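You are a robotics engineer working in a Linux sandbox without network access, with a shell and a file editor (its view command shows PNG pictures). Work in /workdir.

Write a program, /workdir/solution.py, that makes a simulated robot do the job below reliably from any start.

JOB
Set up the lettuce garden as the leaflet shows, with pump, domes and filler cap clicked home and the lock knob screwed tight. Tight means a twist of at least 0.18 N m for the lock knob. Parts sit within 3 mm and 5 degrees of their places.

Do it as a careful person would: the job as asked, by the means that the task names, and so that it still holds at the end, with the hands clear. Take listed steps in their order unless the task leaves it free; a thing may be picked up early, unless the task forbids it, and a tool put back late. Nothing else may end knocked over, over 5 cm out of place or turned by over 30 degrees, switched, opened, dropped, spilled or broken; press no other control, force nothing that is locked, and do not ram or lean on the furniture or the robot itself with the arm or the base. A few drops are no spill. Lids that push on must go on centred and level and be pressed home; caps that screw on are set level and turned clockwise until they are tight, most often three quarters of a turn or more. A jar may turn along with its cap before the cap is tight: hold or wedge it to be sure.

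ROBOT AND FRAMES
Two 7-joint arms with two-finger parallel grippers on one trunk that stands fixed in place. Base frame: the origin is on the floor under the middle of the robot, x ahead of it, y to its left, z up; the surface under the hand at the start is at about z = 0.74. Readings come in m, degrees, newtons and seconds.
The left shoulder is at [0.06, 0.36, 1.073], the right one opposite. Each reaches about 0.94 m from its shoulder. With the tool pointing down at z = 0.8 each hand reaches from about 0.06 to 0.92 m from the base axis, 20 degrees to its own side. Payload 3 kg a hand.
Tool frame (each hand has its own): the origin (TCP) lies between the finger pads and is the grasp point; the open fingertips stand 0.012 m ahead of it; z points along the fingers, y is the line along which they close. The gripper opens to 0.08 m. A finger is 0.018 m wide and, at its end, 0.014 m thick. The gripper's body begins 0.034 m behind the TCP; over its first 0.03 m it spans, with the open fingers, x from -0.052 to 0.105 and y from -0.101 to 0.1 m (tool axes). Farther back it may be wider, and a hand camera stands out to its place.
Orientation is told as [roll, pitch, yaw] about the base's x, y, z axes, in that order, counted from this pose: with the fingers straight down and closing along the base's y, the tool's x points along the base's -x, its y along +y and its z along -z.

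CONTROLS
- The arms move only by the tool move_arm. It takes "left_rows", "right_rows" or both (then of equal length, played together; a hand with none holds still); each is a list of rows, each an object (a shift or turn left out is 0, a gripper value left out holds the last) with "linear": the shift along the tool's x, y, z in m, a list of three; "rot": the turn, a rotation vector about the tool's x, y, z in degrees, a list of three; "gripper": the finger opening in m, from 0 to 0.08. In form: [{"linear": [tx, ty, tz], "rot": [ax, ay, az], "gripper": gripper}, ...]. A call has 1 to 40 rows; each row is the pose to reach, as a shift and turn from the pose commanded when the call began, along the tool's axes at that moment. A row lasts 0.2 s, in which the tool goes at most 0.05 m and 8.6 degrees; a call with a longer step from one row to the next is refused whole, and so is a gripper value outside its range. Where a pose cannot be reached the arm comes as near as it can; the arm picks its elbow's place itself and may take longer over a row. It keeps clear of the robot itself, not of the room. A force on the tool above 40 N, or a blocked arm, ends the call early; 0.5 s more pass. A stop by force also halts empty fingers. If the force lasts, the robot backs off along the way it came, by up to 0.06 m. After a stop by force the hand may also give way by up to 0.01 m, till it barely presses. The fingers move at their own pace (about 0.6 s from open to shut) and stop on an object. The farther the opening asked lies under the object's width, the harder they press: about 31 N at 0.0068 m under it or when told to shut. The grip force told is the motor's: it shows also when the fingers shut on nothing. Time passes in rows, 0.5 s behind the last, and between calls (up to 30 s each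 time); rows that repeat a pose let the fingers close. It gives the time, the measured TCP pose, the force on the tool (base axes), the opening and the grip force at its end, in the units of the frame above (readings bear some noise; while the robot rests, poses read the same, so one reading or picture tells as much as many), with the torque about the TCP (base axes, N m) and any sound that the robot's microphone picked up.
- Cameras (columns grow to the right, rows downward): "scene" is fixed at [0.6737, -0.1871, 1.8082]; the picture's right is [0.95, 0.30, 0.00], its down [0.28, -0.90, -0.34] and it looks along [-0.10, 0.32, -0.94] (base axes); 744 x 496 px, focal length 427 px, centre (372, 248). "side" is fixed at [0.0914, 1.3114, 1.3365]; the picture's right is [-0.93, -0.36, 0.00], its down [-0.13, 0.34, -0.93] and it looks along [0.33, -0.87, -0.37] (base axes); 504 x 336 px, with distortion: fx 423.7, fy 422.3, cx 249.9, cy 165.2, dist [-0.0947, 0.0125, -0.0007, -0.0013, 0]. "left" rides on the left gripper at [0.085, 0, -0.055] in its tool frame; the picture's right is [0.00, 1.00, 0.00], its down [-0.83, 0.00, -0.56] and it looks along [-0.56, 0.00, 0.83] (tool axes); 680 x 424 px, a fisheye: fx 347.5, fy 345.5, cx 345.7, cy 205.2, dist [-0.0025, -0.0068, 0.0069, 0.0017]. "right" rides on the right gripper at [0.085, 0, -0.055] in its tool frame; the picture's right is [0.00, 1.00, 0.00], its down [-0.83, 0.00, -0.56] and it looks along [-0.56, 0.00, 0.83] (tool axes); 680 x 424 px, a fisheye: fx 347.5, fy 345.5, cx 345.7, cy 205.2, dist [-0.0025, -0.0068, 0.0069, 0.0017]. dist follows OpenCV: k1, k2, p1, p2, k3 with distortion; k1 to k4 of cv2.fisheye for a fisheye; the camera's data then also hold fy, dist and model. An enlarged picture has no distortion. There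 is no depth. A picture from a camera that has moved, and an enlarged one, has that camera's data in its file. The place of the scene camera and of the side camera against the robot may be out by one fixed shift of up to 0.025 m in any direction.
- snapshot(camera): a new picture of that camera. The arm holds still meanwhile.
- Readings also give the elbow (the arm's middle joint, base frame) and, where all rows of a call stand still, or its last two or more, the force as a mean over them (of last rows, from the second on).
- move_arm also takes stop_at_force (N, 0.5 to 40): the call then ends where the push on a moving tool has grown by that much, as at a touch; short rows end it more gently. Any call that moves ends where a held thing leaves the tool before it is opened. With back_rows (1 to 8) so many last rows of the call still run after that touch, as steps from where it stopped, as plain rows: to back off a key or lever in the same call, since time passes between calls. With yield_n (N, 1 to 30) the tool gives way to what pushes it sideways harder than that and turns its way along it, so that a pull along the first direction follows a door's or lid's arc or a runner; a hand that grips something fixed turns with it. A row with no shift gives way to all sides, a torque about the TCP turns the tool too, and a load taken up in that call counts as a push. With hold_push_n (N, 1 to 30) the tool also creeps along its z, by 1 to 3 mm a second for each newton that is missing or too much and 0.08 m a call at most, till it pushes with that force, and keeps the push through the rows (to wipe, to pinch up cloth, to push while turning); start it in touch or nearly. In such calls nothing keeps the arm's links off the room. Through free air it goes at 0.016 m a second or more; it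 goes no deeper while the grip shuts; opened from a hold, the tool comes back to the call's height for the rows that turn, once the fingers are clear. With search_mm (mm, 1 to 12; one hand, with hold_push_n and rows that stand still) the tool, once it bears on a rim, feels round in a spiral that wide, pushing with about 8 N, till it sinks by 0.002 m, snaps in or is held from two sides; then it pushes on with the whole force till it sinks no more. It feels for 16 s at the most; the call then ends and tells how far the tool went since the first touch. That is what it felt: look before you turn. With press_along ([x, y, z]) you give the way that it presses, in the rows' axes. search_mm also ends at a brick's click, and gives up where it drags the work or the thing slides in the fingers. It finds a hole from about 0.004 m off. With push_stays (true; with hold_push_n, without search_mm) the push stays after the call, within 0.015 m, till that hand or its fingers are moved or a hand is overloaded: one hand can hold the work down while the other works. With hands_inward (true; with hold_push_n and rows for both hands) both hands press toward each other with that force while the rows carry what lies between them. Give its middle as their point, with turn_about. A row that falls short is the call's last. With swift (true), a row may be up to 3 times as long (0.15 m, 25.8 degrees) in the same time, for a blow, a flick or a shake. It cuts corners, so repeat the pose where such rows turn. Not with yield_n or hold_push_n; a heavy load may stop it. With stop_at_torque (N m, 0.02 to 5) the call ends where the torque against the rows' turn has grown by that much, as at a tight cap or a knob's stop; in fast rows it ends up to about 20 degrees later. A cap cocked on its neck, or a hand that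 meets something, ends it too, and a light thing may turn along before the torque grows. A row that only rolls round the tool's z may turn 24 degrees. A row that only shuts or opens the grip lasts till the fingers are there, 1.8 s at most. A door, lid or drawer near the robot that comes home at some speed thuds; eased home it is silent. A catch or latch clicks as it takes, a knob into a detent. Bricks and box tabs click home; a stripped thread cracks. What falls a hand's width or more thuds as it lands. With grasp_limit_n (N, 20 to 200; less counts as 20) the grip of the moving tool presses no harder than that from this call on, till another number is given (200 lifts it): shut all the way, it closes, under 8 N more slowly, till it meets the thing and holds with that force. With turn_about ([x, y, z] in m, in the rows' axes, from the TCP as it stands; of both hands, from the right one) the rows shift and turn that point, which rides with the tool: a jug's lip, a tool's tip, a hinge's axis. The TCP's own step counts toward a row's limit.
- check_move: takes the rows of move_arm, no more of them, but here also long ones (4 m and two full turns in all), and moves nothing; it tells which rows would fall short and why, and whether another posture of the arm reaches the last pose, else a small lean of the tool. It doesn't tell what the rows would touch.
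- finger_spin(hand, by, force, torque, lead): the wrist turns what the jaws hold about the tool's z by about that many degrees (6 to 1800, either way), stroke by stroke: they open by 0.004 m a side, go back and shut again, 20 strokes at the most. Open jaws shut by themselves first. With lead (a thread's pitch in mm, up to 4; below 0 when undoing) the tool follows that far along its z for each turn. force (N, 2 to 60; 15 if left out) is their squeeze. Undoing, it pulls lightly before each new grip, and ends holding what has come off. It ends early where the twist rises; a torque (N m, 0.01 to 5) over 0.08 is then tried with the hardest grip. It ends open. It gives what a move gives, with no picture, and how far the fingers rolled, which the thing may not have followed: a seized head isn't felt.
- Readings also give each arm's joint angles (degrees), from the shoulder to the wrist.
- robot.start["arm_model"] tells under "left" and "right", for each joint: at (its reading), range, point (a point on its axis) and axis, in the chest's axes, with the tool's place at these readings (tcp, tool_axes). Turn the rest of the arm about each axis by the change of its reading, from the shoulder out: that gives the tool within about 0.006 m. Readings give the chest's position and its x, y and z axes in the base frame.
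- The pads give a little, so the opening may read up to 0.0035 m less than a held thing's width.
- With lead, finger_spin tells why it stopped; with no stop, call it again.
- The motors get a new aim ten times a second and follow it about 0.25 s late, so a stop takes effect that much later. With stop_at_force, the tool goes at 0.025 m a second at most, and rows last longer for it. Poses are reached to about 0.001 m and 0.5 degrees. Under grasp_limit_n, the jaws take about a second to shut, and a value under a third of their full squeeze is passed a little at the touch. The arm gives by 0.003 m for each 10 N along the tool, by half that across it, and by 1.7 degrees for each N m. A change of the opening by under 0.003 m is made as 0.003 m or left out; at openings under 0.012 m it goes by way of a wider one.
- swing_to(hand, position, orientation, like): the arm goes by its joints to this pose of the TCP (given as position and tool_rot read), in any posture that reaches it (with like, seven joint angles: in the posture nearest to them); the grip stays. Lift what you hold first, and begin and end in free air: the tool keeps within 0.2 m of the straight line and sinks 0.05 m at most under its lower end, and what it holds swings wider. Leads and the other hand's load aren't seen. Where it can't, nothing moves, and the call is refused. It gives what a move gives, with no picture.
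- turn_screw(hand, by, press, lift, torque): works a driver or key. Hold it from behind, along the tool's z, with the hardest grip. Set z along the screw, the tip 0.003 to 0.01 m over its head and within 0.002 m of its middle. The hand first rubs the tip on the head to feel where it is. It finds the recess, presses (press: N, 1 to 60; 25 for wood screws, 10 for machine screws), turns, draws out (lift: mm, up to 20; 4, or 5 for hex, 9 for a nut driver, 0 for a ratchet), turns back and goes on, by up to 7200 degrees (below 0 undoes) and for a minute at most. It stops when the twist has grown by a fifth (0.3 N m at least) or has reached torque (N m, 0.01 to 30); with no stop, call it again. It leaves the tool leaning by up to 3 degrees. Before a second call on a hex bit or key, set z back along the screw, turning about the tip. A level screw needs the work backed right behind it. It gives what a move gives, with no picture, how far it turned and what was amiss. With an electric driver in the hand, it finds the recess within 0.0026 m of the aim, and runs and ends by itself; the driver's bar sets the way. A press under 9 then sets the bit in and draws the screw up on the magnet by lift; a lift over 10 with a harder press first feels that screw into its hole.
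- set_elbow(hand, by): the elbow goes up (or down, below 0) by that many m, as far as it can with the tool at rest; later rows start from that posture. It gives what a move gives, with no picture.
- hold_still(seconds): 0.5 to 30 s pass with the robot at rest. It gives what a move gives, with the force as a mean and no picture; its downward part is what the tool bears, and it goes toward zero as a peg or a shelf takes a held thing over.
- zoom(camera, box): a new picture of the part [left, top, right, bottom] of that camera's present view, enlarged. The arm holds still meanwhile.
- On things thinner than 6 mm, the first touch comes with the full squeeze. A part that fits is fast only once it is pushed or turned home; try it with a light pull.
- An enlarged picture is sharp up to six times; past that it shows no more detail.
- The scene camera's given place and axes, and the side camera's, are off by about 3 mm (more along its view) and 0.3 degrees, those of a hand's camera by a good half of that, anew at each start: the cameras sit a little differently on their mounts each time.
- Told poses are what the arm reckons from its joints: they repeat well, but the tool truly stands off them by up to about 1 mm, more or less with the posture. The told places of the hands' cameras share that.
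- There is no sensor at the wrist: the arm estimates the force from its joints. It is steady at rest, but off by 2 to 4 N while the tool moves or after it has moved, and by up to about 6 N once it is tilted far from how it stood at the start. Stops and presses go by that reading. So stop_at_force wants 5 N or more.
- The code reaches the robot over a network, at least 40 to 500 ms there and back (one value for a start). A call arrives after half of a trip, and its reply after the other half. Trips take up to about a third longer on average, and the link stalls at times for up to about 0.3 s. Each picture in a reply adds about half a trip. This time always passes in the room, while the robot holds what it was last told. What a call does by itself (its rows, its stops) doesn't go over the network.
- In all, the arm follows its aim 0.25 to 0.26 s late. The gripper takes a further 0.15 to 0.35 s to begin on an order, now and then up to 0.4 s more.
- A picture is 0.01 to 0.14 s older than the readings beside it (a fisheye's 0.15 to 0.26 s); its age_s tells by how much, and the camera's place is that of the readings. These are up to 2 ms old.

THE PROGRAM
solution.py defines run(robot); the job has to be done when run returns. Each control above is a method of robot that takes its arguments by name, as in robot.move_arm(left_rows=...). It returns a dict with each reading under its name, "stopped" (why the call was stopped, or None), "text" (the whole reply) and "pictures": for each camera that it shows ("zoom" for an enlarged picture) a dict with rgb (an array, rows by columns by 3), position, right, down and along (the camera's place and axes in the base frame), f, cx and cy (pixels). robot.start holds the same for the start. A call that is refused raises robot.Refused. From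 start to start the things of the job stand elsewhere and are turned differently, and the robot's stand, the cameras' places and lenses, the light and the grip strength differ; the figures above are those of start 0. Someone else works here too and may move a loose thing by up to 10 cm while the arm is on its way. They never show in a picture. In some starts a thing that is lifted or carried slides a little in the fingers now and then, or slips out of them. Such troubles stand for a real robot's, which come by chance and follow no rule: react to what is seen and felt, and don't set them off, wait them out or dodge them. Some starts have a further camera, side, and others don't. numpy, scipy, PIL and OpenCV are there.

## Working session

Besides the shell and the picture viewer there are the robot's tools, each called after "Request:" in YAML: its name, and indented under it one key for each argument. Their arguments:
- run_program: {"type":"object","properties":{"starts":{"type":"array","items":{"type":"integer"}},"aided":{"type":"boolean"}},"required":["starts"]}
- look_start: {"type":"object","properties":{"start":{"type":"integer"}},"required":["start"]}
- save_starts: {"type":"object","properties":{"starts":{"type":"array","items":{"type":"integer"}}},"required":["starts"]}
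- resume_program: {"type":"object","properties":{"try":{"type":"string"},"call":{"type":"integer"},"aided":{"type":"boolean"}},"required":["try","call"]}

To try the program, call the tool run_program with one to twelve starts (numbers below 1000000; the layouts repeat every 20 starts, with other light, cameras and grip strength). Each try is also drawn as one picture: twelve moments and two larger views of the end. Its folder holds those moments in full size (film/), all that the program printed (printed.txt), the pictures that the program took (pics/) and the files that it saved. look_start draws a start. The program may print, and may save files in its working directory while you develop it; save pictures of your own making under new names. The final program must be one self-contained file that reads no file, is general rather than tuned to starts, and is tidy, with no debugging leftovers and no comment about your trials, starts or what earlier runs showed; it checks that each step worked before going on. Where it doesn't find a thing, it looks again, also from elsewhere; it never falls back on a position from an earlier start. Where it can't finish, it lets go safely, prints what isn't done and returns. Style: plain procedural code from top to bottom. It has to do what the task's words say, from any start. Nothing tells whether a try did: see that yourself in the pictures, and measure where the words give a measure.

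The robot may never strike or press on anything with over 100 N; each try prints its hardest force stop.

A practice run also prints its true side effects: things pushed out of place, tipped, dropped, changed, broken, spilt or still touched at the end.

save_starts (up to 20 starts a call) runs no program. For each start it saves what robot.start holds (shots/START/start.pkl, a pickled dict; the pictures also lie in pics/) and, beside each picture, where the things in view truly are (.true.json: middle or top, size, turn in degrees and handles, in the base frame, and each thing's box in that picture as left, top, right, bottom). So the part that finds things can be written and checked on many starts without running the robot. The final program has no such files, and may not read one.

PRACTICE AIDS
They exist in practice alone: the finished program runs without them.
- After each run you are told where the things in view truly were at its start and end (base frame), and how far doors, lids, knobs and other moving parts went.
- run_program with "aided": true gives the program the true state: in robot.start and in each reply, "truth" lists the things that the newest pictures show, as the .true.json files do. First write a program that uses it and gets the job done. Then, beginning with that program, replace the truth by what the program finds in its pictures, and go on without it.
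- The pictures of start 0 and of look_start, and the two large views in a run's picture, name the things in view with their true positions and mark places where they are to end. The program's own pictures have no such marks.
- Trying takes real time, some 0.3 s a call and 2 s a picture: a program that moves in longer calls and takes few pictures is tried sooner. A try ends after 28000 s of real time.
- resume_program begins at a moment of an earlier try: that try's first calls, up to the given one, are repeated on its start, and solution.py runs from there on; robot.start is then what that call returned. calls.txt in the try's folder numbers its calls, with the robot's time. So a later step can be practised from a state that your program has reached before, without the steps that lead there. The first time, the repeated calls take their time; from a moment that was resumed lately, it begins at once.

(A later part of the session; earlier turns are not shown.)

Request:
run_program:
  starts: [124,125,126,127,128,129]

```text
start 124: the program ran to its end; ended at 1256 s after 677 calls; force stops 0; side effects: none; picture: runs/043_start124/film.png
truly, at the start (base frame, m): garden base middle [0.59, -0.006, 0.782], turned -93.0 degrees; grow deck middle [0.612, 0.315, 0.757], turned -90.0 degrees; water gauge middle [0.575, 0.175, 0.785], turned -90.0 degrees; grow basket middle [0.512, 0.387, 0.771], turned -90.0 degrees; seed plug middle [0.453, 0.387, 0.774], turned -90.0 degrees; grow basket middle [0.512, 0.319, 0.771], turned -90.0 degrees; seed plug middle [0.453, 0.319, 0.774], turned -90.0 degrees; grow basket middle [0.512, 0.251, 0.771], turned -90.0 degrees; seed plug middle [0.453, 0.251, 0.774], turned -90.0 degrees; grow basket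 middle [0.512, 0.183, 0.771], turned -90.0 degrees; seed plug middle [0.453, 0.183, 0.774], turned -90.0 degrees; lamp post middle [0.637, -0.41, 0.859], turned -85.0 degrees; lamp hood middle [0.577, -0.273, 0.757], turned -85.0 degrees; water pump middle [0.64, 0.175, 0.768], turned -90.0 degrees; grow dome middle [0.449, -0.092, 0.758], turned 159.0 degrees; grow dome middle [0.44, -0.274, 0.762], turned -85.0 degrees
truly, at the end (base frame, m): garden base middle [0.593, -0.01, 0.782], turned -93.0 degrees; grow deck middle [0.579, -0.009, 0.832], turned -93.0 degrees; water gauge middle [0.616, -0.011, 0.811], turned -94.0 degrees; grow basket middle [0.556, 0.054, 0.812], turned -50.0 degrees; seed plug middle [0.557, 0.054, 0.819], turned -95.0 degrees; grow basket middle [0.61, 0.05, 0.812], turned -141.0 degrees; seed plug middle [0.611, 0.049, 0.819], turned -64.0 degrees; grow basket middle [0.548, -0.069, 0.812], turned -140.0 degrees; seed plug middle [0.549, -0.069, 0.819], turned -67.0 degrees; grow basket middle [0.602, -0.073, 0.812], turned -65.0 degrees; seed plug middle [0.601, -0.072, 0.819], turned -94.0 degrees; lamp post middle [0.652, -0.013, 0.881], turned -93.0 degrees; lamp hood middle [0.6, -0.01, 0.978], turned -93.0 degrees; water pump middle [0.579, -0.009, 0.77], turned -93.0 degrees; grow dome middle [0.602, -0.073, 0.855], turned 155.0 degrees; grow dome middle [0.548, -0.069, 0.855], turned -89.0 degrees
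At the dome: the dome is not where it was.
The lettuce garden is set up.

start 125: the program ran to its end; ended at 372 s after 252 calls; force stops 0; side effects: none; picture: runs/043_start125/film.png
truly, at the start (base frame, m): garden base middle [0.541, 0.055, 0.782], turned -90.0 degrees; grow deck middle [0.562, 0.365, 0.757], turned -90.0 degrees; water gauge middle [0.525, 0.225, 0.785], turned -90.0 degrees; grow basket middle [0.462, 0.437, 0.771], turned -90.0 degrees; seed plug middle [0.403, 0.437, 0.774], turned -90.0 degrees; grow basket middle [0.462, 0.369, 0.771], turned -90.0 degrees; seed plug middle [0.403, 0.369, 0.774], turned -90.0 degrees; grow basket middle [0.462, 0.301, 0.771], turned -90.0 degrees; seed plug middle [0.403, 0.301, 0.774], turned -90.0 degrees; grow basket middle [0.462, 0.233, 0.771], turned -90.0 degrees; seed plug middle [0.403, 0.233, 0.774], turned -90.0 degrees; lamp post middle [0.597, -0.379, 0.859], turned -90.0 degrees; lamp hood middle [0.55, -0.237, 0.757], turned -90.0 degrees; water pump middle [0.59, 0.225, 0.768], turned -90.0 degrees; grow dome middle [0.411, -0.036, 0.758], turned -13.0 degrees; grow dome middle [0.414, -0.225, 0.762], turned -90.0 degrees
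truly, at the end (base frame, m): garden base middle [0.541, 0.055, 0.782], turned -90.0 degrees; grow deck middle [0.562, 0.365, 0.757], turned -90.0 degrees; water gauge middle [0.525, 0.225, 0.785], turned -90.0 degrees; grow basket middle [0.462, 0.437, 0.771], turned -90.0 degrees; seed plug middle [0.403, 0.437, 0.774], turned -90.0 degrees; grow basket middle [0.462, 0.369, 0.771], turned -90.0 degrees; seed plug middle [0.403, 0.369, 0.774], turned -90.0 degrees; grow basket middle [0.462, 0.301, 0.771], turned -90.0 degrees; seed plug middle [0.403, 0.301, 0.774], turned -90.0 degrees; grow basket middle [0.462, 0.233, 0.771], turned -90.0 degrees; seed plug middle [0.403, 0.233, 0.774], turned -90.0 degrees; lamp post middle [0.597, -0.379, 0.859], turned -90.0 degrees; lamp hood middle [0.55, -0.237, 0.757], turned -90.0 degrees; water pump middle [0.59, 0.225, 0.768], turned -90.0 degrees; grow dome middle [0.411, -0.036, 0.758], turned -13.0 degrees; grow dome middle [0.414, -0.225, 0.762], turned -90.0 degrees
At the pump: the deck is not where it was.
At the pump: the deck is not where it was.
At the pump: the deck is not where it was.
At the pump: the deck is not where it was.
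At the pump: the deck is not where it was.
At the pump: the deck is not where it was.
At the pump: the deck is not where it was.
Stopped: the pump could not be set in its place. Not done: pump, deck, cap, gauge, basket, plug, dome, post, hood, knob.

start 126: the program ran to its end; ended at 1285 s after 661 calls; force stops 0; side effects: none; picture: runs/043_start126/film.png
truly, at the start (base frame, m): garden base middle [0.559, 0.04, 0.782], turned 31.0 degrees; grow deck middle [0.612, 0.365, 0.757], turned -90.0 degrees; water gauge middle [0.575, 0.225, 0.785], turned -90.0 degrees; grow basket middle [0.512, 0.437, 0.771], turned -90.0 degrees; seed plug middle [0.453, 0.437, 0.774], turned -90.0 degrees; grow basket middle [0.512, 0.369, 0.771], turned -90.0 degrees; seed plug middle [0.453, 0.369, 0.774], turned -90.0 degrees; grow basket middle [0.512, 0.301, 0.771], turned -90.0 degrees; seed plug middle [0.453, 0.301, 0.774], turned -90.0 degrees; grow basket middle [0.512, 0.233, 0.771], turned -90.0 degrees; seed plug middle [0.453, 0.233, 0.774], turned -90.0 degrees; lamp post middle [0.656, -0.35, 0.859], turned -86.0 degrees; lamp hood middle [0.6, -0.211, 0.757], turned -86.0 degrees; water pump middle [0.64, 0.225, 0.768], turned -90.0 degrees; grow dome middle [0.458, -0.143, 0.762], turned -86.0 degrees; grow dome middle [0.463, -0.209, 0.762], turned -86.0 degrees
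truly, at the end (base frame, m): garden base middle [0.56, 0.041, 0.782], turned 31.0 degrees; grow deck middle [0.568, 0.029, 0.832], turned 32.0 degrees; water gauge middle [0.549, 0.059, 0.811], turned -118.0 degrees; grow basket middle [0.5, 0.019, 0.812], turned -103.0 degrees; seed plug middle [0.499, 0.019, 0.819], turned -88.0 degrees; grow basket middle [0.529, -0.026, 0.812], turned -100.0 degrees; seed plug middle [0.528, -0.026, 0.819], turned -111.0 degrees; grow basket middle [0.634, 0.038, 0.812], turned -103.0 degrees; seed plug middle [0.634, 0.038, 0.819], turned -118.0 degrees; grow basket middle [0.606, 0.085, 0.812], turned -136.0 degrees; seed plug middle [0.605, 0.084, 0.819], turned -94.0 degrees; lamp post middle [0.529, 0.091, 0.881], turned -59.0 degrees; lamp hood middle [0.556, 0.046, 0.978], turned 31.0 degrees; water pump middle [0.567, 0.029, 0.77], turned -149.0 degrees; grow dome middle [0.606, 0.085, 0.855], turned -122.0 degrees; grow dome middle [0.634, 0.038, 0.855], turned -51.0 degrees
The lettuce garden is set up.

start 127: the program ran to its end; ended at 1252 s after 666 calls; force stops 0; side effects: none; picture: runs/043_start127/film.png
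truly, at the start (base frame, m): garden base middle [0.636, -0.069, 0.782], turned -86.0 degrees; grow deck middle [0.712, 0.254, 0.757], turned -92.0 degrees; water gauge middle [0.67, 0.115, 0.785], turned -92.0 degrees; grow basket middle [0.614, 0.329, 0.771], turned -92.0 degrees; seed plug middle [0.555, 0.331, 0.774], turned -92.0 degrees; grow basket middle [0.612, 0.261, 0.771], turned -92.0 degrees; seed plug middle [0.553, 0.263, 0.774], turned -92.0 degrees; grow basket middle [0.61, 0.193, 0.771], turned -92.0 degrees; seed plug middle [0.551, 0.195, 0.774], turned -92.0 degrees; grow basket middle [0.607, 0.125, 0.771], turned -92.0 degrees; seed plug middle [0.549, 0.127, 0.774], turned -92.0 degrees; lamp post middle [0.745, -0.455, 0.859], turned -90.0 degrees; lamp hood middle [0.699, -0.313, 0.757], turned -90.0 degrees; water pump middle [0.735, 0.113, 0.768], turned -92.0 degrees; grow dome middle [0.501, -0.27, 0.758], turned 105.0 degrees; grow dome middle [0.562, -0.301, 0.762], turned -90.0 degrees
truly, at the end (base frame, m): garden base middle [0.636, -0.069, 0.782], turned -86.0 degrees; grow deck middle [0.623, -0.07, 0.832], turned -86.0 degrees; water gauge middle [0.659, -0.068, 0.811], turned -88.0 degrees; grow basket middle [0.593, -0.011, 0.812], turned -43.0 degrees; seed plug middle [0.593, -0.01, 0.819], turned -103.0 degrees; grow basket middle [0.646, -0.006, 0.812], turned -134.0 degrees; seed plug middle [0.645, -0.005, 0.819], turned -115.0 degrees; grow basket middle [0.6, -0.135, 0.812], turned -134.0 degrees; seed plug middle [0.6, -0.135, 0.819], turned -118.0 degrees; grow basket middle [0.653, -0.13, 0.812], turned -43.0 degrees; seed plug middle [0.653, -0.131, 0.819], turned -73.0 degrees; lamp post middle [0.695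, -0.065, 0.881], turned -86.0 degrees; lamp hood middle [0.643, -0.069, 0.978], turned -86.0 degrees; water pump middle [0.622, -0.07, 0.77], turned -86.0 degrees; grow dome middle [0.593, -0.011, 0.855], turned 110.0 degrees; grow dome middle [0.6, -0.135, 0.855], turned -101.0 degrees
The lettuce garden is set up.

start 128: the program ran to its end; ended at 951 s after 661 calls; force stops 0; side effects: none; picture: runs/043_start128/film.png
truly, at the start (base frame, m): garden base middle [0.589, 0.05, 0.782], turned 86.0 degrees; grow deck middle [0.671, 0.353, 0.757], turned -90.0 degrees; water gauge middle [0.634, 0.213, 0.785], turned -90.0 degrees; grow basket middle [0.57, 0.424, 0.771], turned -90.0 degrees; seed plug middle [0.511, 0.424, 0.774], turned -90.0 degrees; grow basket middle [0.571, 0.356, 0.771], turned -90.0 degrees; seed plug middle [0.512, 0.356, 0.774], turned -90.0 degrees; grow basket middle [0.571, 0.288, 0.771], turned -90.0 degrees; seed plug middle [0.512, 0.288, 0.774], turned -90.0 degrees; grow basket middle [0.571, 0.22, 0.771], turned -90.0 degrees; seed plug middle [0.512, 0.22, 0.774], turned -90.0 degrees; lamp post middle [0.741, -0.365, 0.859], turned -82.0 degrees; lamp hood middle [0.674, -0.231, 0.757], turned -82.0 degrees; water pump middle [0.699, 0.213, 0.768], turned -90.0 degrees; grow dome middle [0.528, -0.174, 0.762], turned -82.0 degrees; grow dome middle [0.538, -0.24, 0.762], turned -82.0 degrees
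truly, at the end (base frame, m): garden base middle [0.589, 0.051, 0.782], turned 86.0 degrees; grow deck middle [0.603, 0.05, 0.832], turned 86.0 degrees; water gauge middle [0.567, 0.052, 0.811], turned -94.0 degrees; grow basket middle [0.573, -0.01, 0.812], turned -94.0 degrees; seed plug middle [0.572, -0.011, 0.819], turned -94.0 degrees; grow basket middle [0.627, -0.014, 0.812], turned -48.0 degrees; seed plug middle [0.626, -0.013, 0.819], turned -64.0 degrees; grow basket middle [0.635, 0.11, 0.812], turned -49.0 degrees; seed plug middle [0.635, 0.11, 0.819], turned -64.0 degrees; grow basket middle [0.581, 0.113, 0.812], turned -49.0 degrees; seed plug middle [0.581, 0.113, 0.819], turned -79.0 degrees; lamp post middle [0.741, -0.365, 0.859], turned -82.0 degrees; lamp hood middle [0.675, -0.231, 0.757], turned -82.0 degrees; water pump middle [0.603, 0.05, 0.77], turned -94.0 degrees; grow dome middle [0.528, -0.174, 0.762], turned -82.0 degrees; grow dome middle [0.538, -0.24, 0.762], turned -82.0 degrees
At the dome: the basket is not where it was.
At the dome: the basket is not where it was.
At the dome: the basket is not where it was.
At the dome: the basket is not where it was.
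At the dome: the basket is not where it was.
At the dome: the basket is not where it was.
At the dome: the basket is not where it was.
Stopped: the dome could not be set in its place. Not done: dome, post, hood, knob.

start 129: the program ran to its end; ended at 1145 s after 667 calls; force stops 0; side effects: none; picture: runs/043_start129/film.png
truly, at the start (base frame, m): garden base middle [0.517, 0.092, 0.782], turned 150.0 degrees; grow deck middle [0.616, 0.408, 0.757], turned -92.0 degrees; water gauge middle [0.575, 0.269, 0.785], turned -92.0 degrees; grow basket middle [0.518, 0.483, 0.771], turned -92.0 degrees; seed plug middle [0.459, 0.485, 0.774], turned -92.0 degrees; grow basket middle [0.516, 0.415, 0.771], turned -92.0 degrees; seed plug middle [0.457, 0.417, 0.774], turned -92.0 degrees; grow basket middle [0.514, 0.347, 0.771], turned -92.0 degrees; seed plug middle [0.455, 0.349, 0.774], turned -92.0 degrees; grow basket middle [0.512, 0.279, 0.771], turned -92.0 degrees; seed plug middle [0.453, 0.281, 0.774], turned -92.0 degrees; lamp post middle [0.669, -0.315, 0.859], turned -94.0 degrees; lamp hood middle [0.633, -0.17, 0.757], turned -94.0 degrees; water pump middle [0.64, 0.267, 0.768], turned -92.0 degrees; grow dome middle [0.523, -0.073, 0.762], turned -49.0 degrees; grow dome middle [0.497, -0.148, 0.762], turned -94.0 degrees
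truly, at the end (base frame, m): garden base middle [0.516, 0.092, 0.782], turned 150.0 degrees; grow deck middle [0.522, 0.104, 0.832], turned 150.0 degrees; water gauge middle [0.505, 0.072, 0.811], turned -62.0 degrees; grow basket middle [0.483, 0.157, 0.812], turned -48.0 degrees; seed plug middle [0.455, 0.113, 0.819], turned -110.0 degrees; grow basket middle [0.563, 0.048, 0.812], turned -80.0 degrees; seed plug middle [0.483, 0.157, 0.819], turned -121.0 degrees; grow basket middle [0.589, 0.095, 0.812], turned -78.0 degrees; seed plug middle [0.59, 0.095, 0.819], turned -63.0 degrees; grow basket middle [0.455, 0.112, 0.812], turned -88.0 degrees; seed plug middle [0.563, 0.048, 0.819], turned -79.0 degrees; lamp post middle [0.487, 0.04, 0.881], turned -120.0 degrees; lamp hood middle [0.513, 0.086, 0.978], turned 150.0 degrees; water pump middle [0.523, 0.104, 0.77], turned -30.0 degrees; grow dome middle [0.455, 0.112, 0.855], turned -87.0 degrees; grow dome middle [0.483, 0.157, 0.855], turned -109.0 degrees
The lettuce garden is set up.
```

```bash
cd /workdir && cat src/b_parts.py src/c_fit.py
```

```text
# ---------------------------------------------------------------- shapes

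def box(low, high, fillet=0.0, trim=1.0, cut=False, drawn=True):
    return NS(form="box", low=np.array(low, float), high=np.array(high, float), fillet=fillet, trim=trim,
              cut=cut, drawn=drawn)


def block(half_x, half_y, bottom, top, x=0.0, y=0.0, **options):
    return box([x - half_x, y - half_y, bottom], [x + half_x, y + half_y, top], **options)


def lathe(profile, rings, x=0.0, y=0.0, cut=False, ripple=0.0):
    """A round body from (radius, height) pairs; rings are the pairs that show as an edge, ripple is its fluting."""
    return NS(form="lathe", profile=np.array(profile, float), rings=rings, at=np.array([x, y, 0.0]), cut=cut,
              drawn=True, ripple=ripple)


def bore(radius, bottom, top, x=0.0, y=0.0, rings=(1, 2)):
    return lathe([(radius, bottom - 2), (radius, bottom), (radius, top), (radius, top + 2)], rings, x, y, cut=True)


def line(start, end, printed=False):
    return NS(form="line", start=np.array(start, float), end=np.array(end, float), printed=printed)


def rectangle(half_x, half_y, z, x=0.0, y=0.0, trim=1.0):
    return ([line([x - half_x + trim, y + s * half_y, z], [x + half_x - trim, y + s * half_y, z]) for s in (-1, 1)]
            + [line([x + s * half_x, y - half_y + trim, z], [x + s * half_x, y + half_y - trim, z]) for s in (-1, 1)])


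RIM = 2.9
BASKET_HOLES = [(-62, -27), (-62, 27), (62, -27), (62, 27)]
CAP_HOLE, GAUGE_HOLE, SOCKET = (0, -36), (0, 36), (0, 74.1)
SLATS = [first + side * 8.125 * k for first, side in ((30.3, 1), (-33.3, -1)) for k in range(7)]
DOME_TOP = [(18.15 * np.cos(a), 23.8 + 11.9 * np.sin(a)) for a in np.radians(np.arange(0, 90, 14.8))]

SHAPES = {
    "base": [block(105, 60, 0, 84.7, drawn=False), block(102, 57, 4, 95, cut=True, drawn=False),
             *rectangle(105, 60, 84.7, trim=7), *rectangle(105 - RIM, 60 - RIM, 84.7, trim=7),
             *rectangle(105, 60, 0, trim=7),
             line([-94, 52.1, 79], [94, 52.1, 79]), line([-94, -52.1, 79], [94, -52.1, 79]),
             block(14.1, 14.1, 0, 85, *SOCKET), block(9.3, 9.3, 25, 95, *SOCKET, cut=True, drawn=False),
             *rectangle(11.3, 11.3, 85, *SOCKET),
             block(21.6, 16.6, 4.2, 13.7), block(18.6, 13.6, 4, 20, cut=True, drawn=False),
             *rectangle(18.6, 13.6, 4.4)],
    "deck": [block(101.5, 56.5, -6, 0, trim=6), *[bore(15.4, -6, 0, *hole) for hole in BASKET_HOLES],
             bore(6.12, -6, 0, *GAUGE_HOLE), bore(10.8, -6, 0, *CAP_HOLE), block(21.7, 6, -3, 20, fillet=2.5)],
    "pump": [block(18, 13, 0, 38, fillet=2.9), lathe([(4, 38), (4, 48)], [1])],
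    "cap": [lathe([(8.6, 0), (10.3, 2), (10.3, 7), (14.5, 7.01), (14.5, 10), (8, 10.01), (8, 24)], [4, 6])],
    "gauge": [lathe([(5.8, 0), (5.8, 55), (9.5, 55.01), (9.5, 58.3), (7, 58.31), (7, 80.3), (5, 83.3)], [3])],
    "basket": [lathe([(11.9, 0), (15, 40), (19, 40.01), (19, 52), (15, 52.01), (15, 55)], [3, 5]),
               bore(12.1, 20, 55, rings=[2])],
    "plug": [lathe([(7.3, 0), (8.6, 3), (11.4, 60)], [2])],
    "dome": [lathe([(18.15, 0), *DOME_TOP], [1])],
    "post": [block(9, 9, 2, 200), block(6, 6, 200, 217.9), block(5, 5, 210, 219.4),
             lathe([(2.8, 219.4), (2.8, 229.8), (1.8, 231)], [2])],
    "hood": [block(100, 45, 0, 11.5, 0, -74.2, fillet=4.5, trim=4), block(11, 37.5, 4, 26.8, 0, -71.3, fillet=4),
             block(16.2, 16.2, 0, 19), block(6.1, 6.1, -2, 25, cut=True, drawn=False), *rectangle(6.1, 6.1, 19),
             block(16, 9, 2, 10, 0, -25, drawn=False),
             *[line([x, -98, 11.5], [x, -50, 11.5], printed=True) for slat in SLATS for x in (slat - 1.8, slat + 1.8)],
             *[line([x - 1, y, 11.5], [x + 1, y, 11.5], printed=True) for x in SLATS for y in (-99.2, -49.2)]],
    "knob": [lathe([(7.3, 0), (7.3, 13.1), (14.7, 13.11), (14.7, 24.5), (13.2, 26)], [3, 4], ripple=0.75)],
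}


def depth_in(shape, points):
    """How deep points lie inside a shape; below zero outside it."""
    x, y, z = np.moveaxis(points, -1, 0).astype(np.float32, order="C")
    depth = np.full_like(x, -1000)
    for piece in shape:
        if piece.form == "box":
            over = [np.maximum(low - along, along - high) + piece.fillet
                    for along, low, high in zip((x, y, z), piece.low.tolist(), piece.high.tolist())]
            outside = np.sqrt(sum(np.maximum(each, 0) ** 2 for each in over))
            inside = piece.fillet - outside - np.minimum(np.maximum(np.maximum(over[0], over[1]), over[2]), 0)
        elif piece.form == "lathe":
            radii, heights = piece.profile.T
            inside = np.interp(z, heights, radii) - np.sqrt((x - piece.at[0]) ** 2 + (y - piece.at[1]) ** 2)
            inside = np.minimum(inside, np.minimum(z - heights[0], heights[-1] - z))
        else:
            continue
        depth = np.minimum(depth, -inside) if piece.cut else np.maximum(depth, inside)
    return depth


def stretch(start, end, step, trim=0.0):
    length = norm(end - start)
    count = max(1, int((length - 2 * trim) / step))
    shares = (trim + (length - 2 * trim) * (np.arange(count) + 0.5) / count) / length
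    return start + shares[:, None] * (end - start), np.tile((end - start) / length, (count, 1))


def box_outline(piece, eye, step):
    corners = (piece.low + piece.fillet, piece.high - piece.fillet)
    for axis in range(3):
        across = [(axis + 1) % 3, (axis + 2) % 3]
        for sides in ((0, 0), (0, 1), (1, 0), (1, 1)):
            start, end = corners[0].copy(), corners[1].copy()
            start[across] = end[across] = [corners[side][k] for side, k in zip(sides, across)]
            if norm(end - start) < 2 * piece.trim + 2:
                continue
            points, ways = stretch(start, end, step, piece.trim)
            if not piece.fillet:
                yield points, ways
                continue
            for sign in (1, -1):
                outward = sign * unit(np.cross(ways, eye - points))
                grazed = (outward[:, across] * (np.array(sides) - 0.5) >= 0).all(1)
                yield (points + outward * piece.fillet)[grazed], ways[grazed]


def lathe_outline(piece, eye, step):
    eye = eye - piece.at
    spans = np.diff(np.vstack([piece.profile[0] * [0, 1], piece.profile, piece.profile[-1] * [0, 1]]), axis=0)
    for index, (radius, z) in enumerate(piece.profile):
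        angles = np.linspace(0, 2 * np.pi, max(12, int(6.28 * radius / step)), endpoint=False)
        cos, sin = np.cos(angles), np.sin(angles)
        below, above = ((eye[0] * cos + eye[1] * sin - radius) * rise > (eye[2] - z) * run
                        for run, rise in spans[index:index + 2])
        shown = ((below != above) & (not piece.cut)) | (index in piece.rings)
        yield (piece.at + np.c_[radius * cos, radius * sin, z + 0 * cos])[shown], np.c_[-sin, cos, 0 * cos][shown]
    for start, end in zip(piece.profile[:-1], piece.profile[1:]):
        if piece.cut or end[1] - start[1] < 0.1:
            continue
        points, ways = stretch(start, end, step)
        cos = (points[:, 0] - (points[:, 1] - eye[2]) * ways[:, 0] / ways[:, 1]) / max(norm(eye[:2]), 1e-6)
        points, ways, cos = points[abs(cos) < 1], ways[abs(cos) < 1], cos[abs(cos) < 1]
        for sign in (1, -1):
            angles = np.arctan2(eye[1], eye[0]) + sign * np.arccos(cos)
            outward = np.c_[np.cos(angles), np.sin(angles)]
            yield piece.at + np.c_[points[:, :1] * outward, points[:, 1]], np.c_[ways[:, :1] * outward, ways[:, 1]]


def outline(shape, eye, step):
    """Points on the edges and silhouettes of a shape as seen from eye, with their directions."""
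    runs = []
    for piece in shape:
        if piece.form == "line":
            runs.append(stretch(piece.start, piece.end, step))
        elif piece.drawn:
            runs += (box_outline if piece.form == "box" else lathe_outline)(piece, eye, step)
    return np.vstack([points for points, _ in runs]), np.vstack([ways for _, ways in runs])


def fingers(width):
    half = width / MM / 2
    return [piece for side in (-1, 1) for piece in (block(9.5, 7, -7, 12, 0, side * (half + 7)),
                                                    block(11, 9, -34, -7, 0, side * (half + 17)))]


HAND_BODY = [block(24, 102, -150, -34), box([0, -20, -100], [106, 20, -36]), box([-52, -18, -100], [0, 18, -38]),
             block(46, 46, -280, -100)]
EYES = [np.array([x, y, 1]) * 1000.0 for x in (-1, 1) for y in (-1, 1)]
HULLS = {kind: np.unique(np.vstack([outline(shape, eye, 6)[0] for eye in EYES]).round(), axis=0) * MM
         for kind, shape in SHAPES.items()}

# ---------------------------------------------------------------- seeing

CACHE_BYTES = 45e6
WIDE = (3, 2, 1.2, 0.7, 0.5)
FINE = (1.5, 1, 0.7, 0.5)
SIGHT_STEPS = np.r_[1:8:1.0, 8:50:3.0, 50:150:5.0, 150:280:12.0]


def project(view, points, camera=None):
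    seen = carry(inv(view.camera if camera is None else camera), points)
    return seen[..., :2] / seen[..., 2:] * view.f + view.centre


def in_picture(view, pixels, margin=6):
    (height, width), columns, rows = view.rgb.shape[:2], pixels[..., 0], pixels[..., 1]
    return (columns > margin) & (columns < width - 1 - margin) & (rows > margin) & (rows < height - 1 - margin)


def pixels_per_mm(view, point):
    return view.f * MM / norm(point - view.camera[:3, 3])


def shrunk(view, scale):
    """The picture at a smaller scale, in tones that make edges in shadow as strong as lit ones."""
    small = cv2.resize(view.rgb.astype(np.float32), None, fx=scale, fy=scale, interpolation=cv2.INTER_AREA)
    return 100 * np.log(small + 25)


def sample(image, pixels):
    return cv2.remap(image, pixels.astype(np.float32), None, cv2.INTER_LINEAR, borderMode=cv2.BORDER_REPLICATE)


def unhidden(view, points, hiding):
    """Which of the points no (shape, pose, margin) in hiding covers in this view."""
    clear = np.ones(len(points), bool)
    toward = unit(view.camera[:3, 3] - points)
    for shape, pose, margin in hiding:
        starts, ways = (points - pose[:3, 3])[clear] @ pose[:3, :3] / MM, toward[clear] @ pose[:3, :3]
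        steps = np.maximum(-(starts * ways).sum(1) - 100, 0) + SIGHT_STEPS[:, None]
        sight = starts.T[:, None] + ways.T[:, None] * steps
        clear[clear] = depth_in(shape, np.moveaxis(sight, 0, -1)).max(0) < margin
    return clear


def visible_outline(view, shape, pose, step, others=()):
    """The outline that neither the fingers nor other (shape, pose) pairs hide, in the shape's axes and in metres."""
    points, ways = outline(shape, carry(inv(pose), view.camera[:3, 3]) / MM, step)
    placed = carry(pose, points * MM)
    shown = abs((unit(view.camera[:3, 3] - placed) * (ways @ pose[:3, :3].T)).sum(1)) < 0.97
    shown[shown] = unhidden(view, placed[shown], [(shape, pose, 0.12), (fingers(view.opening), view.tool, -0.6),
                                                  *[(other, place, -0.6) for other, place in others]])
    return points[shown] * MM, ways[shown]


def edge_maps(view, scale):
    """For eight directions, how clearly an edge runs that way at each pixel, from 0 to 255."""
    tones = cv2.GaussianBlur(shrunk(view, scale), (0, 0), 0.7)
    across, down = (cv2.Sobel(tones, -1, 1 - k, k) / 8 for k in (0, 1))
    angles = np.arange(8, dtype=np.float32) * np.pi / 8
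    slopes = np.array([np.sqrt(np.square(down * np.cos(a) - across * np.sin(a)) @ np.ones(3, np.float32))
                       for a in angles])
    slopes = np.maximum(slopes - np.roll(slopes, 4, axis=0), 0)
    return np.array([cv2.GaussianBlur(255 * s / (s + 4), (0, 0), 0.8) for s in slopes], np.uint8)


def soft_tones(view, _):
    return cv2.GaussianBlur(shrunk(view, 1), (0, 0), 0.9)


def cached(view, maker, key):
    """maker(view, key), kept while it is among the last few that were asked for."""
    entry = state.cache.pop((view.number, key), None)
    state.cache[view.number, key] = entry = maker(view, key) if entry is None else entry
    while sum(each.nbytes for each in state.cache.values()) > CACHE_BYTES:
        del state.cache[next(iter(state.cache))]
    return entry


def support(view, points, ways, pose, shifts, spacing):
    """How well edges bear out an outline at each of many shifts of its pose, from 0 to 1."""
    if len(points) < 8:
        return np.zeros(len(shifts))
    scale = min(1, 2 * MM / spacing / pixels_per_mm(view, pose[:3, 3]))
    maps = cached(view, edge_maps, 2 ** (np.round(2 * np.log2(scale)) / 2))
    placed = carry(pose, points)
    tangents = project(view, placed + ways @ pose[:3, :3].T * 1e-4) - project(view, placed)
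    directions = np.round(np.arctan2(tangents[:, 1], tangents[:, 0]) / (np.pi / 8)).astype(int) % 8
    seen, moves = carry(inv(view.camera), placed), shifts @ view.camera[:3, :3]
    x, y, z = (np.add.outer(moves[:, k], seen[:, k], dtype=np.float32) for k in range(3))
    columns, rows = (((along / z * view.f + centre + 0.5) * (maps.shape[2] / view.rgb.shape[1])).astype(np.int32)
                     for along, centre in zip((x, y), view.centre.tolist()))
    inside = (columns > 0) & (columns < maps.shape[2] - 1) & (rows > 0) & (rows < maps.shape[1] - 1)
    found = maps.take((directions * maps.shape[1] + rows) * maps.shape[2] + columns, mode="clip") * inside
    return found.sum(1) / 255 / np.maximum(inside.sum(1), 0.7 * len(points))


def nearest_edges(view, points, ways, reach):
    """Looks across an outline for edges, reach pixels each way: their places, normals and strengths."""
    tones = cached(view, soft_tones, "tones")
    pixels = project(view, points)
    tangents = unit(project(view, points + ways * 1e-4) - pixels)
    normals = tangents[:, ::-1] * [-1, 1]
    steps = np.arange(-reach - 2, reach + 3)
    profiles = np.mean([sample(tones, (pixels + tangents * k)[:, None] + normals[:, None] * steps[:, None])
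                        for k in (-4, -2, 0, 2, 4)], axis=0)
    slopes = norm(profiles[:, 2:] - profiles[:, :-2], axis=2) / 2
    before, slope, after, steps = slopes[:, :-2], slopes[:, 1:-1], slopes[:, 2:], steps[2:-2]
    merit = (slope >= before) * (slope > after) * slope / (slope + 5) * np.exp(-(steps / reach) ** 2)
    peak = (np.arange(len(points)), merit.argmax(1))
    bend = np.minimum(before[peak] - 2 * slope[peak] + after[peak], -1e-6)
    shifts = steps[peak[1]] + np.clip((before[peak] - after[peak]) / bend / 2, -0.5, 0.5)
    edges = pixels + normals * shifts[:, None]
    ends = sample(tones, edges[:, None] + tangents[:, None] * np.array([[-1.5], [1.5]]))
    strength = np.maximum(slope[peak] - norm(ends[:, 0] - ends[:, 1], axis=1) / 2, 0) * (merit[peak] > 0)
    return edges, normals, strength ** 2 / (strength ** 2 + 2)


def best(fits):
    return max(fits, key=lambda each: each.merit)


def fit(views, shape, pose, leeway, others=(), reaches=WIDE, about=None, mount_leeway=(1e-4,) * 6):
    """Fits a shape's pose, and if asked the camera's mount, to the edges in the views.

    leeway tells how far the pose may be off, in mm along and degrees round the axes of about. The share of the
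    visible outline that lies on an edge is given as quality for the worst view and as merit for all of them.
    """
    def changed(by):
        return about @ nudged(np.eye(4), by[:6]) @ inv(about) @ pose

    about = frame(pose[:3, 3]) if about is None else about
    mounts = [inv(view.tool) @ view.camera for view in views]
    prior = np.diag(np.r_[leeway, mount_leeway] ** -2.0)
    probes = np.vstack([np.zeros(12), np.eye(12) / 100])
    change, shares = np.zeros(12), [0.0]
    for reach in np.maximum(reaches, 2 * getattr(shape[0], "ripple", 0)):
        placed, misses, slopes, weights, bands = changed(change), [], [], [], []
        for view, mount in zip(views, mounts):
            view.camera = view.tool @ nudged(mount, change[6:])
            scale = pixels_per_mm(view, placed[:3, 3])
            points, ways = visible_outline(view, shape, placed, max(0.8, 5 / scale), others)
            inside = in_picture(view, project(view, carry(placed, points)))
            if inside.sum() < 8:
                continue
            points, ways, band = points[inside], ways[inside], max(3, round(reach * scale))
            edges, normals, strengths = nearest_edges(view, carry(placed, points), ways @ placed[:3, :3].T, band)
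            tried = np.array([((project(view, carry(changed(x), points), view.tool @ nudged(mount, x[6:]))
                                - edges) * normals).sum(1) for x in change + probes])
            misses.append(tried[0])
            slopes.append((tried[1:] - tried[0]).T * 100)
            weights.append(strengths)
            bands.append(np.full(len(points), max(0.8, band / 3.5, scale / 4.5)))
        if not misses:
            break
        ends = np.cumsum([len(each) for each in misses])[:-1]
        misses, slopes, weights, bands = map(np.concatenate, (misses, slopes, weights, bands))
        step = np.zeros(12)
        for _ in range(8):
            trust = weights / (1 + ((misses + slopes @ step) / bands) ** 2) ** 2
            step = -np.linalg.solve(slopes.T @ (slopes * trust[:, None]) + prior,
                                    slopes.T @ (trust * misses) + prior @ change)
        change += step
        shares = [each.mean() for each in np.split(weights * (abs(misses + slopes @ step) < 1.5 * bands), ends)]
    return NS(pose=changed(change), mount=nudged(mounts[0], change[6:]), quality=min(shares), merit=np.mean(shares))
```

```bash
cd /workdir && cat src/e_find.py src/g_look.py
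```

```text
# ---------------------------------------------------------------- finding

def ring(radius, z):
    return [(radius * np.cos(a), radius * np.sin(a), z) for a in np.arange(8) * np.pi / 4]


def looks(colours, radius, top, period=0, middle=(0, 0), foot=0, witnesses=0, crisp=0.45):
    """How a standing part looks, in mm and degrees.

    colours tells where which colours show. period is the turn after which the outline repeats (0 if it is round)
    and foot how much of it a holder may hide. witnesses is how many views have to agree on a part that has no
    colour of its own, and crisp the least quality of a true fit from close by.
    """
    return NS(colours=colours, radius=radius, top=top, period=period, middle=np.array([*middle, 0]) * MM, foot=foot,
              witnesses=witnesses, crisp=crisp)


LOOKS = {
    "base": looks({"pale": ring(40, 85)}, 120, 85, period=180, crisp=0.38),
    "deck": looks({"green": ring(20, 0)}, 115, 20, period=180),
    "hood": looks({"green": ring(6, 27)}, 110, 27, period=180, middle=(0, -74.2)),
    "post": looks({"any": [(0, 0, 100)]}, 20, 231, period=90, foot=32, witnesses=2),
    "cap": looks({"orange": ring(4, 24) + ring(11, 10)}, 15, 24),
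    "gauge": looks({"blue": ring(3, 82)}, 10, 84, foot=28),
    "knob": looks({"green": ring(9, 26)}, 15, 26, crisp=0.42),
    "pump": looks({"dark": ring(9, 36)}, 22, 48, period=180),
    "basket": looks({"dark": ring(15, 52)}, 19, 55, foot=12),
    "plug": looks({"brown": ring(9, 55), "leafy": ring(3, 70)}, 12, 70, foot=12, crisp=0.38),
    "dome": looks({"clear": ring(9, 28)}, 18, 36, crisp=0.38),
}
COUNTS = {"basket": 4, "plug": 4, "dome": 4}
FLOORS = {"base": TABLE, "deck": TRAY + 6 * MM}
LARGE = ("base", "deck", "hood")
TELLTALES = {
    "base": [block(14.1, 14.1, 80, 85, *SOCKET), *rectangle(11.3, 11.3, 85, *SOCKET)],
    "deck": [block(30, 50, -6, 0, drawn=False), bore(6.12, -6, 0, *GAUGE_HOLE), bore(10.8, -6, 0, *CAP_HOLE)],
    "hood": [block(16.2, 16.2, 14, 19), *rectangle(6.1, 6.1, 19)],
}


def ramp(values, none, full):
    return np.clip((values - none) / (full - none), 0, 1).astype(np.float32)


def colour_map(view, colour):
    """How well each pixel matches a colour, from 0 to 1, whatever the light."""
    tones = np.log(cv2.GaussianBlur(view.rgb.astype(np.float32), (0, 0), 1.5) + 10)
    red, green, blue = np.moveaxis(tones, 2, 0)

    def around(channel):
        small = cv2.resize(channel, None, fx=0.125, fy=0.125, interpolation=cv2.INTER_AREA)
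        span = 2 * int(min(4.5 * pixels_per_mm(view, view.camera[:3, 3] * [1, 1, 0] + UP * TRAY), 20)) + 1
        return cv2.resize(median_filter(small, span), channel.shape[::-1])

    return {
        "green": lambda: ramp(green - np.maximum(red, blue), 0.08, 0.2),
        "leafy": lambda: ramp(green - blue, 0.15, 0.35) * ramp(green - red, -0.12, -0.02),
        "orange": lambda: ramp(red - green, 0.2, 0.35) * ramp(red - blue, 0.6, 0.85),
        "blue": lambda: ramp(blue - red, 0.2, 0.4) * ramp(green - red, 0.05, 0.2),
        "brown": lambda: ramp(red - blue, 0.05, 0.25) * ramp(np.percentile(red, 75) - red, 0.1, 0.4),
        "dark": lambda: ramp(np.percentile(blue, 85) - tones.max(2), 0.15, 0.5),
        "pale": lambda: ramp(red - blue, 0.45, 0.3) * ramp((red + blue) / 2 - green, 0.08, 0.04)
                        * ramp(green - np.maximum(red, blue), 0.15, 0.08) * ramp(green, 4.0, 4.4),
        "clear": lambda: ramp(green - red - around(green - red), 0.02, 0.08)
                         * ramp(green - np.maximum(red, blue), 0.2, 0.1),
        "any": lambda: np.ones_like(red),
    }[colour]().astype(np.float16)


def colour_share(view, kind, middles):
    """How well the part's colours show if it stands with its middle at these points, from 0 to 1."""
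    def shows(colour, points):
        pixels = project(view, points)
        inside = in_picture(view, pixels)
        columns, rows = (pixels.T * inside).round().astype(int)
        return cached(view, colour_map, colour)[rows, columns].astype(float) * inside

    shares = [sum(shows(colour, middles + mark) for mark in np.array(marks) * MM) / len(marks)
              for colour, marks in LOOKS[kind].colours.items()]
    return np.minimum(shares[0], 3 * shares[-1])


def sketch(shape, spacing):
    """The shape without the printed lines that a search this coarse cannot tell apart."""
    return [piece for piece in shape if spacing < 1.6 * MM or not getattr(piece, "printed", False)]


def home_in(view, shape, pose, spacing, axes, pivot, turn, others=()):
    """Searches ever more finely round a pose: along the first two axes, and turned about the third."""
    grid = np.array([a * axes[0] + b * axes[1] for a in range(-3, 4) for b in range(-3, 4)])
    while spacing > 0.5 * MM:
        step = max(1.5 * spacing / MM, 7 / pixels_per_mm(view, pivot))
        points, ways = visible_outline(view, sketch(shape, spacing), pose, step, others)
        turned = [frame(pivot, spin(axes[2] * turn * k)) @ frame(-pivot) @ pose
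                  for k in (range(-2, 3) if turn else [0])]
        scores = np.array([support(view, points, ways, each, grid * spacing, spacing) for each in turned])
        which, where = np.unravel_index((scores - 0.002 * norm(grid, axis=1)).argmax(), scores.shape)
        pose, pivot = frame(grid[where] * spacing) @ turned[which], pivot + grid[where] * spacing
        spacing, turn = spacing / 2, turn / 2
    return pose


def middle_of(kind, pose):
    return carry(pose, LOOKS[kind].middle)


def half_turned(kind, pose):
    return pose @ upright(2 * LOOKS[kind].middle, 180)


def holder(kind, pose):
    return [([block(13, 13, 0, LOOKS[kind].foot)], pose)] if LOOKS[kind].foot else []


def sighting(view, kind, pose, spacing, others=()):
    """Pins down a standing part near a pose, and rates how sure that is and how much of it shows."""
    part, shape, foot = LOOKS[kind], SHAPES[kind], holder(kind, pose)
    turn = np.degrees(spacing / MM / part.radius) if part.period else 0
    pose = home_in(view, shape, pose, spacing, np.eye(3), middle_of(kind, pose), turn, [*others, *foot])
    found = fit([view], shape, pose, [2, 2, 0.3, 0.01, 0.01, 2 if part.period else 0.01], [*others, *foot], FINE)
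    colour = colour_share(view, kind, middle_of(kind, found.pose)[None])[0]
    whole, _ = visible_outline(view, shape, pose, part.radius / 8, foot)
    shown = carry(pose, whole)
    shown = in_picture(view, project(view, shown)) & unhidden(view, shown, [(s, p, 0) for s, p in others])
    return NS(pose=found.pose, quality=found.quality, score=found.quality * min(1, 0.2 + colour),
              shown=shown.sum() / (len(shown) + 1))


def scan(view, kind, spots, spacing):
    """How well a view bears out a standing part with its middle at each of the spots, and at which yaw."""
    part, shape = LOOKS[kind], sketch(SHAPES[kind], spacing)
    shares, scores, yaws = colour_share(view, kind, spots), np.zeros(len(spots)), np.zeros(len(spots))
    tiles = np.floor(spots[:, :2] / 0.07) @ [1, 100] * (kind not in LARGE)
    for tile in np.unique(tiles[shares > 0.4]):
        members = np.flatnonzero((tiles == tile) & (shares > 0.4))
        middle = spots[members].mean(0)
        for turns, yaw in enumerate(np.arange(0, max(part.period, 1), 5 if kind in LARGE else 22.5)):
            pose = upright(middle, yaw) @ frame(-part.middle)
            if turns == 0 or kind not in LARGE:
                seen_from = upright([*view.camera[:2, 3], middle[2]]) if kind in LARGE else pose
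                points, ways = visible_outline(view, shape, seen_from, 1.5 * spacing / MM)
            rated = support(view, points, ways, pose, spots[members] - middle, spacing) * (1 + shares[members])
            yaws[members[rated > scores[members]]] = yaw
            scores[members] = np.maximum(scores[members], rated)
    return scores, yaws


def hunt(views, kind, floor, known):
    """Yields the likeliest poses of a part that stands at a height, clear of the known things. All views vote."""
    part = LOOKS[kind]
    spacing = np.clip(part.radius / 6, 2, 7) * MM
    bounds = np.array([view.aim[:2] + side * min(1.2 * view.radius, 0.26) for view in views for side in (-1, 1)])
    lines = map(np.arange, bounds.min(0), bounds.max(0), [spacing] * 2)
    spots = np.stack(np.meshgrid(*lines, floor), axis=-1, dtype=np.float32)[:, :, 0]
    votes, voters, top, yaws, witness = np.zeros((5, *spots.shape[:2]), np.float32)
    for index, view in enumerate(views):
        seen = norm(spots - view.aim, axis=-1) < 1.6 * view.radius
        seen[seen] = in_picture(view, project(view, spots[seen] + UP * min(part.top, 100) * MM), 15)
        scores, turns = np.zeros((2, *seen.shape), np.float32)
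        scores[seen], turns[seen] = scan(view, kind, spots[seen], spacing)
        votes, voters = votes + maximum_filter(scores, 3) * seen, voters + seen
        yaws[scores > top], witness[scores > top], top = turns[scores > top], index, np.maximum(scores, top)
    votes = votes / np.maximum(voters + 0.3, part.witnesses) + 0.1 * top
    if part.witnesses:
        votes -= 0.9 * median_filter(votes, 11)
    for thing in known:
        votes[covers(thing, spots)] = 0
    while votes.max() > 0.1:
        peak = np.unravel_index(votes.argmax(), votes.shape)
        pose = upright(spots[peak], yaws[peak]) @ frame(-part.middle)
        yield sighting(views[int(witness[peak])], kind, pose, spacing).pose
        votes[norm(spots - spots[peak], axis=-1) < min(1.5 * part.radius, 40) * MM] = 0


def covers(thing, points, margin=0.0):
    """Whether points lie within a thing's outline as seen from above."""
    inside = (carry(inv(thing.pose), points) - LOOKS[thing.kind].middle)[..., :2] / MM
    half = {"base": (105, 60), "deck": (101, 56), "hood": (100, 45)}.get(thing.kind)
    if half:
        return (abs(inside) < np.add(half, margin)).all(-1)
    return norm(inside, axis=-1) < LOOKS[thing.kind].radius + margin


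def neighbours(things, point, radius=0.1):
    return [(SHAPES[thing.kind], thing.pose) for thing in things if covers(thing, point, radius / MM)]


def rating(views, kind, pose, known):
    """A part at a pose, scored by all views that show the place; proof tells how well its telltale features show."""
    middle = middle_of(kind, pose) + UP * min(LOOKS[kind].top, 100) * MM
    views = [view for view in views if in_picture(view, project(view, middle), 15)]
    checks = [sighting(view, kind, pose, 1.5 * MM, neighbours(known, middle)) for view in views]
    weights = np.array([check.shown for check in checks]) ** 3
    proof = sum(weight * fit([view], TELLTALES[kind], check.pose, [0.1] * 3 + [0.01] * 3, reaches=(1,)).quality
                for view, check, weight in zip(views, checks, weights) if kind in TELLTALES)
    score = weights @ [check.score for check in checks] / max(weights.sum() + 0.1, LOOKS[kind].witnesses)
    if checks:
        pose = max(checks, key=lambda check: check.score * check.shown).pose
    return NS(kind=kind, pose=pose, host=None, seat=None, sure=True, doubts=0, score=score, proof=proof)


def stocktake(views, kind, floor, count, known, bar):
    """Up to count standing parts of a kind, clear of the known things, that the views agree on."""
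    rated, found = [], []
    for pose in islice(hunt(views, kind, floor, known), 6 if kind in LARGE else 40 if LOOKS[kind].witnesses else 20):
        poses = [pose, half_turned(kind, pose)] if kind in TELLTALES else [pose]
        rated.append(max((rating(views, kind, each, known) for each in poses), key=lambda each: each.proof))
        if sum(each.score > 0.6 for each in rated[:-1]) >= count:
            break
    for thing in sorted(rated, key=lambda each: -each.score):
        taken = any(covers(other, middle_of(kind, thing.pose), 5) for other in known + found)
        if len(found) < count and thing.score > bar + 0.06 * LOOKS[kind].witnesses and not taken:
            found.append(thing)
    return found


# ---------------------------------------------------------------- getting about and looking round

SURVEY_LANES = {"left": (0.44, 0.17), "right": (-0.33, -0.08)}
SURVEY_ROUNDS = [(0.42, [((0.50, 0.71), 0.22, 0, 14), ((0.68,), 0.34, 0, -10)]),
                 (0.39, [((0.50, 0.75), 0.26, 30, 5)]),
                 (0.34, [((0.46, 0.66), 0.26, -25, 20)])]
SEEKING_VIEWS = [(0, 14), (30, -5), (-30, 5), (70, 20)]
CALIBRATION_VIEWS = [(0.24, 0, 0), (0.30, 0, 25), (0.36, 40, 0), (0.24, 90, 0), (0.24, 150, 0)]


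def the(kind):
    return next(thing for thing in state.things if thing.kind == kind)


def in_garden(thing):
    return thing.kind == "base" or thing.host is not None


def hiding(thing, *left_out):
    return neighbours(all_but(thing, *left_out), middle_of(thing.kind, thing.pose))


def landmark():
    """The part by which the garden is best found."""
    return next(thing for kind in ("hood", "deck", "base") for thing in filter(in_garden, state.things)
                if thing.kind == kind)


def relocate(thing, pose):
    """Notes a thing's new pose; a part of the garden takes the whole garden along."""
    if in_garden(thing):
        turn = heading((pose @ inv(thing.pose))[:, 0])
        change = upright(pose[:3, 3] * [1, 1, 0], turn) @ frame(thing.pose[:3, 3] * [-1, -1, 0])
        for part in filter(in_garden, all_but(thing)):
            part.pose = change @ part.pose
    thing.pose, thing.sure = pose, True


def confirm(thing, found):
    """Demands a good fit; a little less so of a thing that has been looked for and found again."""
    if found.quality < LOOKS[thing.kind].crisp * max(1 - 0.12 * thing.doubts, 0.6):
        thing.doubts += 1
        (landmark() if in_garden(thing) else thing).sure = False
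        raise Trouble(f"the {thing.kind} is not where it was")


def carrying(hand):
    return state.load if state.load and state.load.hand == hand else None


def is_held(load):
    return abs(opening(load.hand) - load.opening) < 3 * MM


def go(hand, goal, by=move, **options):
    """A move that has to come to its end, with the load still in its grip."""
    stopped = by(hand, goal, **options)
    if carrying(hand) and not is_held(state.load):
        raise Trouble(f"the {state.load.thing.kind} has slipped")
    if stopped:
        raise Trouble(f"the {hand} arm was stopped: {stopped}")


def travel(hand, goal):
    """Goes up, across at the lowest height that has room for the hand and its load, and down. Empty fingers open."""
    start, load = tool(hand), carrying(hand)
    points = obstacles(state.load and state.load.thing)

    def roomy(pose):
        return (clearance(hand, pose, opening(hand), points) > 22
                and (not load or room(SHAPES[load.thing.kind], pose @ load.hold, points) > 22))

    for height in max(start[2, 3], goal[2, 3]) + np.arange(0, 0.32, 0.02):
        first, last = (within_reach(hand, raised(pose, height - pose[2, 3])) for pose in (start, goal))
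        if all(roomy(pose) for pose in [*arc(hand, first, last), *course(hand, first, last, 0.03)]):
            break
    if height > start[2, 3] + 0.002:
        go(hand, first)
    go(hand, last, by=swing)
    if height > goal[2, 3] + 0.002 or not load and opening(hand) < 0.075:
        go(hand, goal, gripper=None if load else 0.08)


def park(hand):
    if norm(tool(hand)[:3, 3] - PARKING[hand]) > 0.02:
        travel(hand, pointing_down(PARKING[hand], 0))


def glance(hand, point, radius, distance, inward, pitch):
    """A picture of what lies round a point, with the hand turned inward and pitched by so many degrees."""
    park(HANDS[hand == "left"])
    travel(hand, viewpoint(hand, point, distance, inward * np.sign(WRIST_MIDDLE[hand]), pitch))
    return look(hand, point, radius)


def views_of(hand, thing):
    """Pictures of a thing from three sides."""
    hull = carry(thing.pose, HULLS[thing.kind])
    middle, size = (hull.min(0) + hull.max(0)) / 2, norm(np.ptp(hull, axis=0)) / 2
    return [glance(hand, middle, size + 0.005, 0.2 + size, *side) for side in SEEKING_VIEWS[:3]]


def lacking():
    counts = {kind: COUNTS.get(kind, 1) - sum(thing.kind == kind for thing in state.things) for kind in LOOKS}
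    return {kind: count for kind, count in counts.items() if count}


def survey():
    """Looks over the whole table, and again from other sides, until every part is found."""
    views = []
    for bar, sweeps in SURVEY_ROUNDS:
        for hand, (outer, inner) in SURVEY_LANES.items():
            for ahead, radius, inward, pitch in sweeps:
                for spot in [(x, outer, TABLE) for x in ahead] + [(x, inner, TABLE) for x in ahead[::-1]]:
                    views.append(glance(hand, np.array(spot), radius, 0.52, inward, pitch))
        for kind, count in lacking().items():
            state.things += stocktake(views, kind, FLOORS.get(kind, TRAY), count, state.things, bar)
        note("survey", lacking(), " ".join(f"{t.kind}:{t.score:.2f}" for t in state.things))
        if not lacking():
            return
    raise Impasse("not found: " + ", ".join(lacking()))


def seek(thing):
    """Looks for a thing round its last known place. If a loose one is not there, all loose ones are forgotten."""
    kind, middle, views = thing.kind, middle_of(thing.kind, thing.pose), []
    hand = min((each for each in HANDS if not carrying(each)), key=lambda each: norm(shoulder(each) - middle))
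    floor = thing.pose[2, 3] if in_garden(thing) else FLOORS.get(kind, TRAY)
    known = [other for other in all_but(thing, state.load and state.load.thing)
             if not (in_garden(thing) and in_garden(other))]
    size, bar = (LOOKS[kind].radius + LOOKS[kind].top / 2) * MM, 0.35 if in_garden(thing) else 0.42
    for inward, pitch in SEEKING_VIEWS:
        views.append(glance(hand, np.array([*middle[:2], floor]), 0.11 + size, 0.33 + size, inward, pitch))
        for found in stocktake(views, kind, floor, 1, known, bar) if len(views) > 1 else []:
            note("seek", kind, len(views), found.score, (found.pose - thing.pose)[:3, 3] / MM, err(kind, found.pose))
            reversed_garden = in_garden(thing) and kind == "deck" and found.pose[:, 0] @ thing.pose[:, 0] < 0
            return relocate(thing, half_turned(kind, found.pose) if reversed_garden else found.pose)
    if in_garden(thing):
        raise Trouble("the garden was not found")
    state.things = [each for each in state.things if in_garden(each) or state.load and state.load.thing is each]


def calibrate(hand):
    """Finds how a hand's camera truly sits, from pictures of the deck taken from several sides."""
    deck = the("deck")
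    views = [glance(hand, deck.pose[:3, 3], 0.12, *each) for each in CALIBRATION_VIEWS]
    start = sighting(views[0], "deck", deck.pose, 3 * MM, hiding(deck)).pose
    found = fit(views, SHAPES["deck"], start, [4, 4, 1, 0.3, 0.3, 2], hiding(deck),
                reaches=(6, 4, *WIDE), mount_leeway=[2, 2, 2, 0.2, 0.2, 0.2])
    note("calibrated", hand, found.quality, (found.mount - CAMERA)[:3, 3] / MM, err("deck", found.pose))
    confirm(deck, found)
    state.mount[hand] = found.mount
    relocate(deck, found.pose)
```

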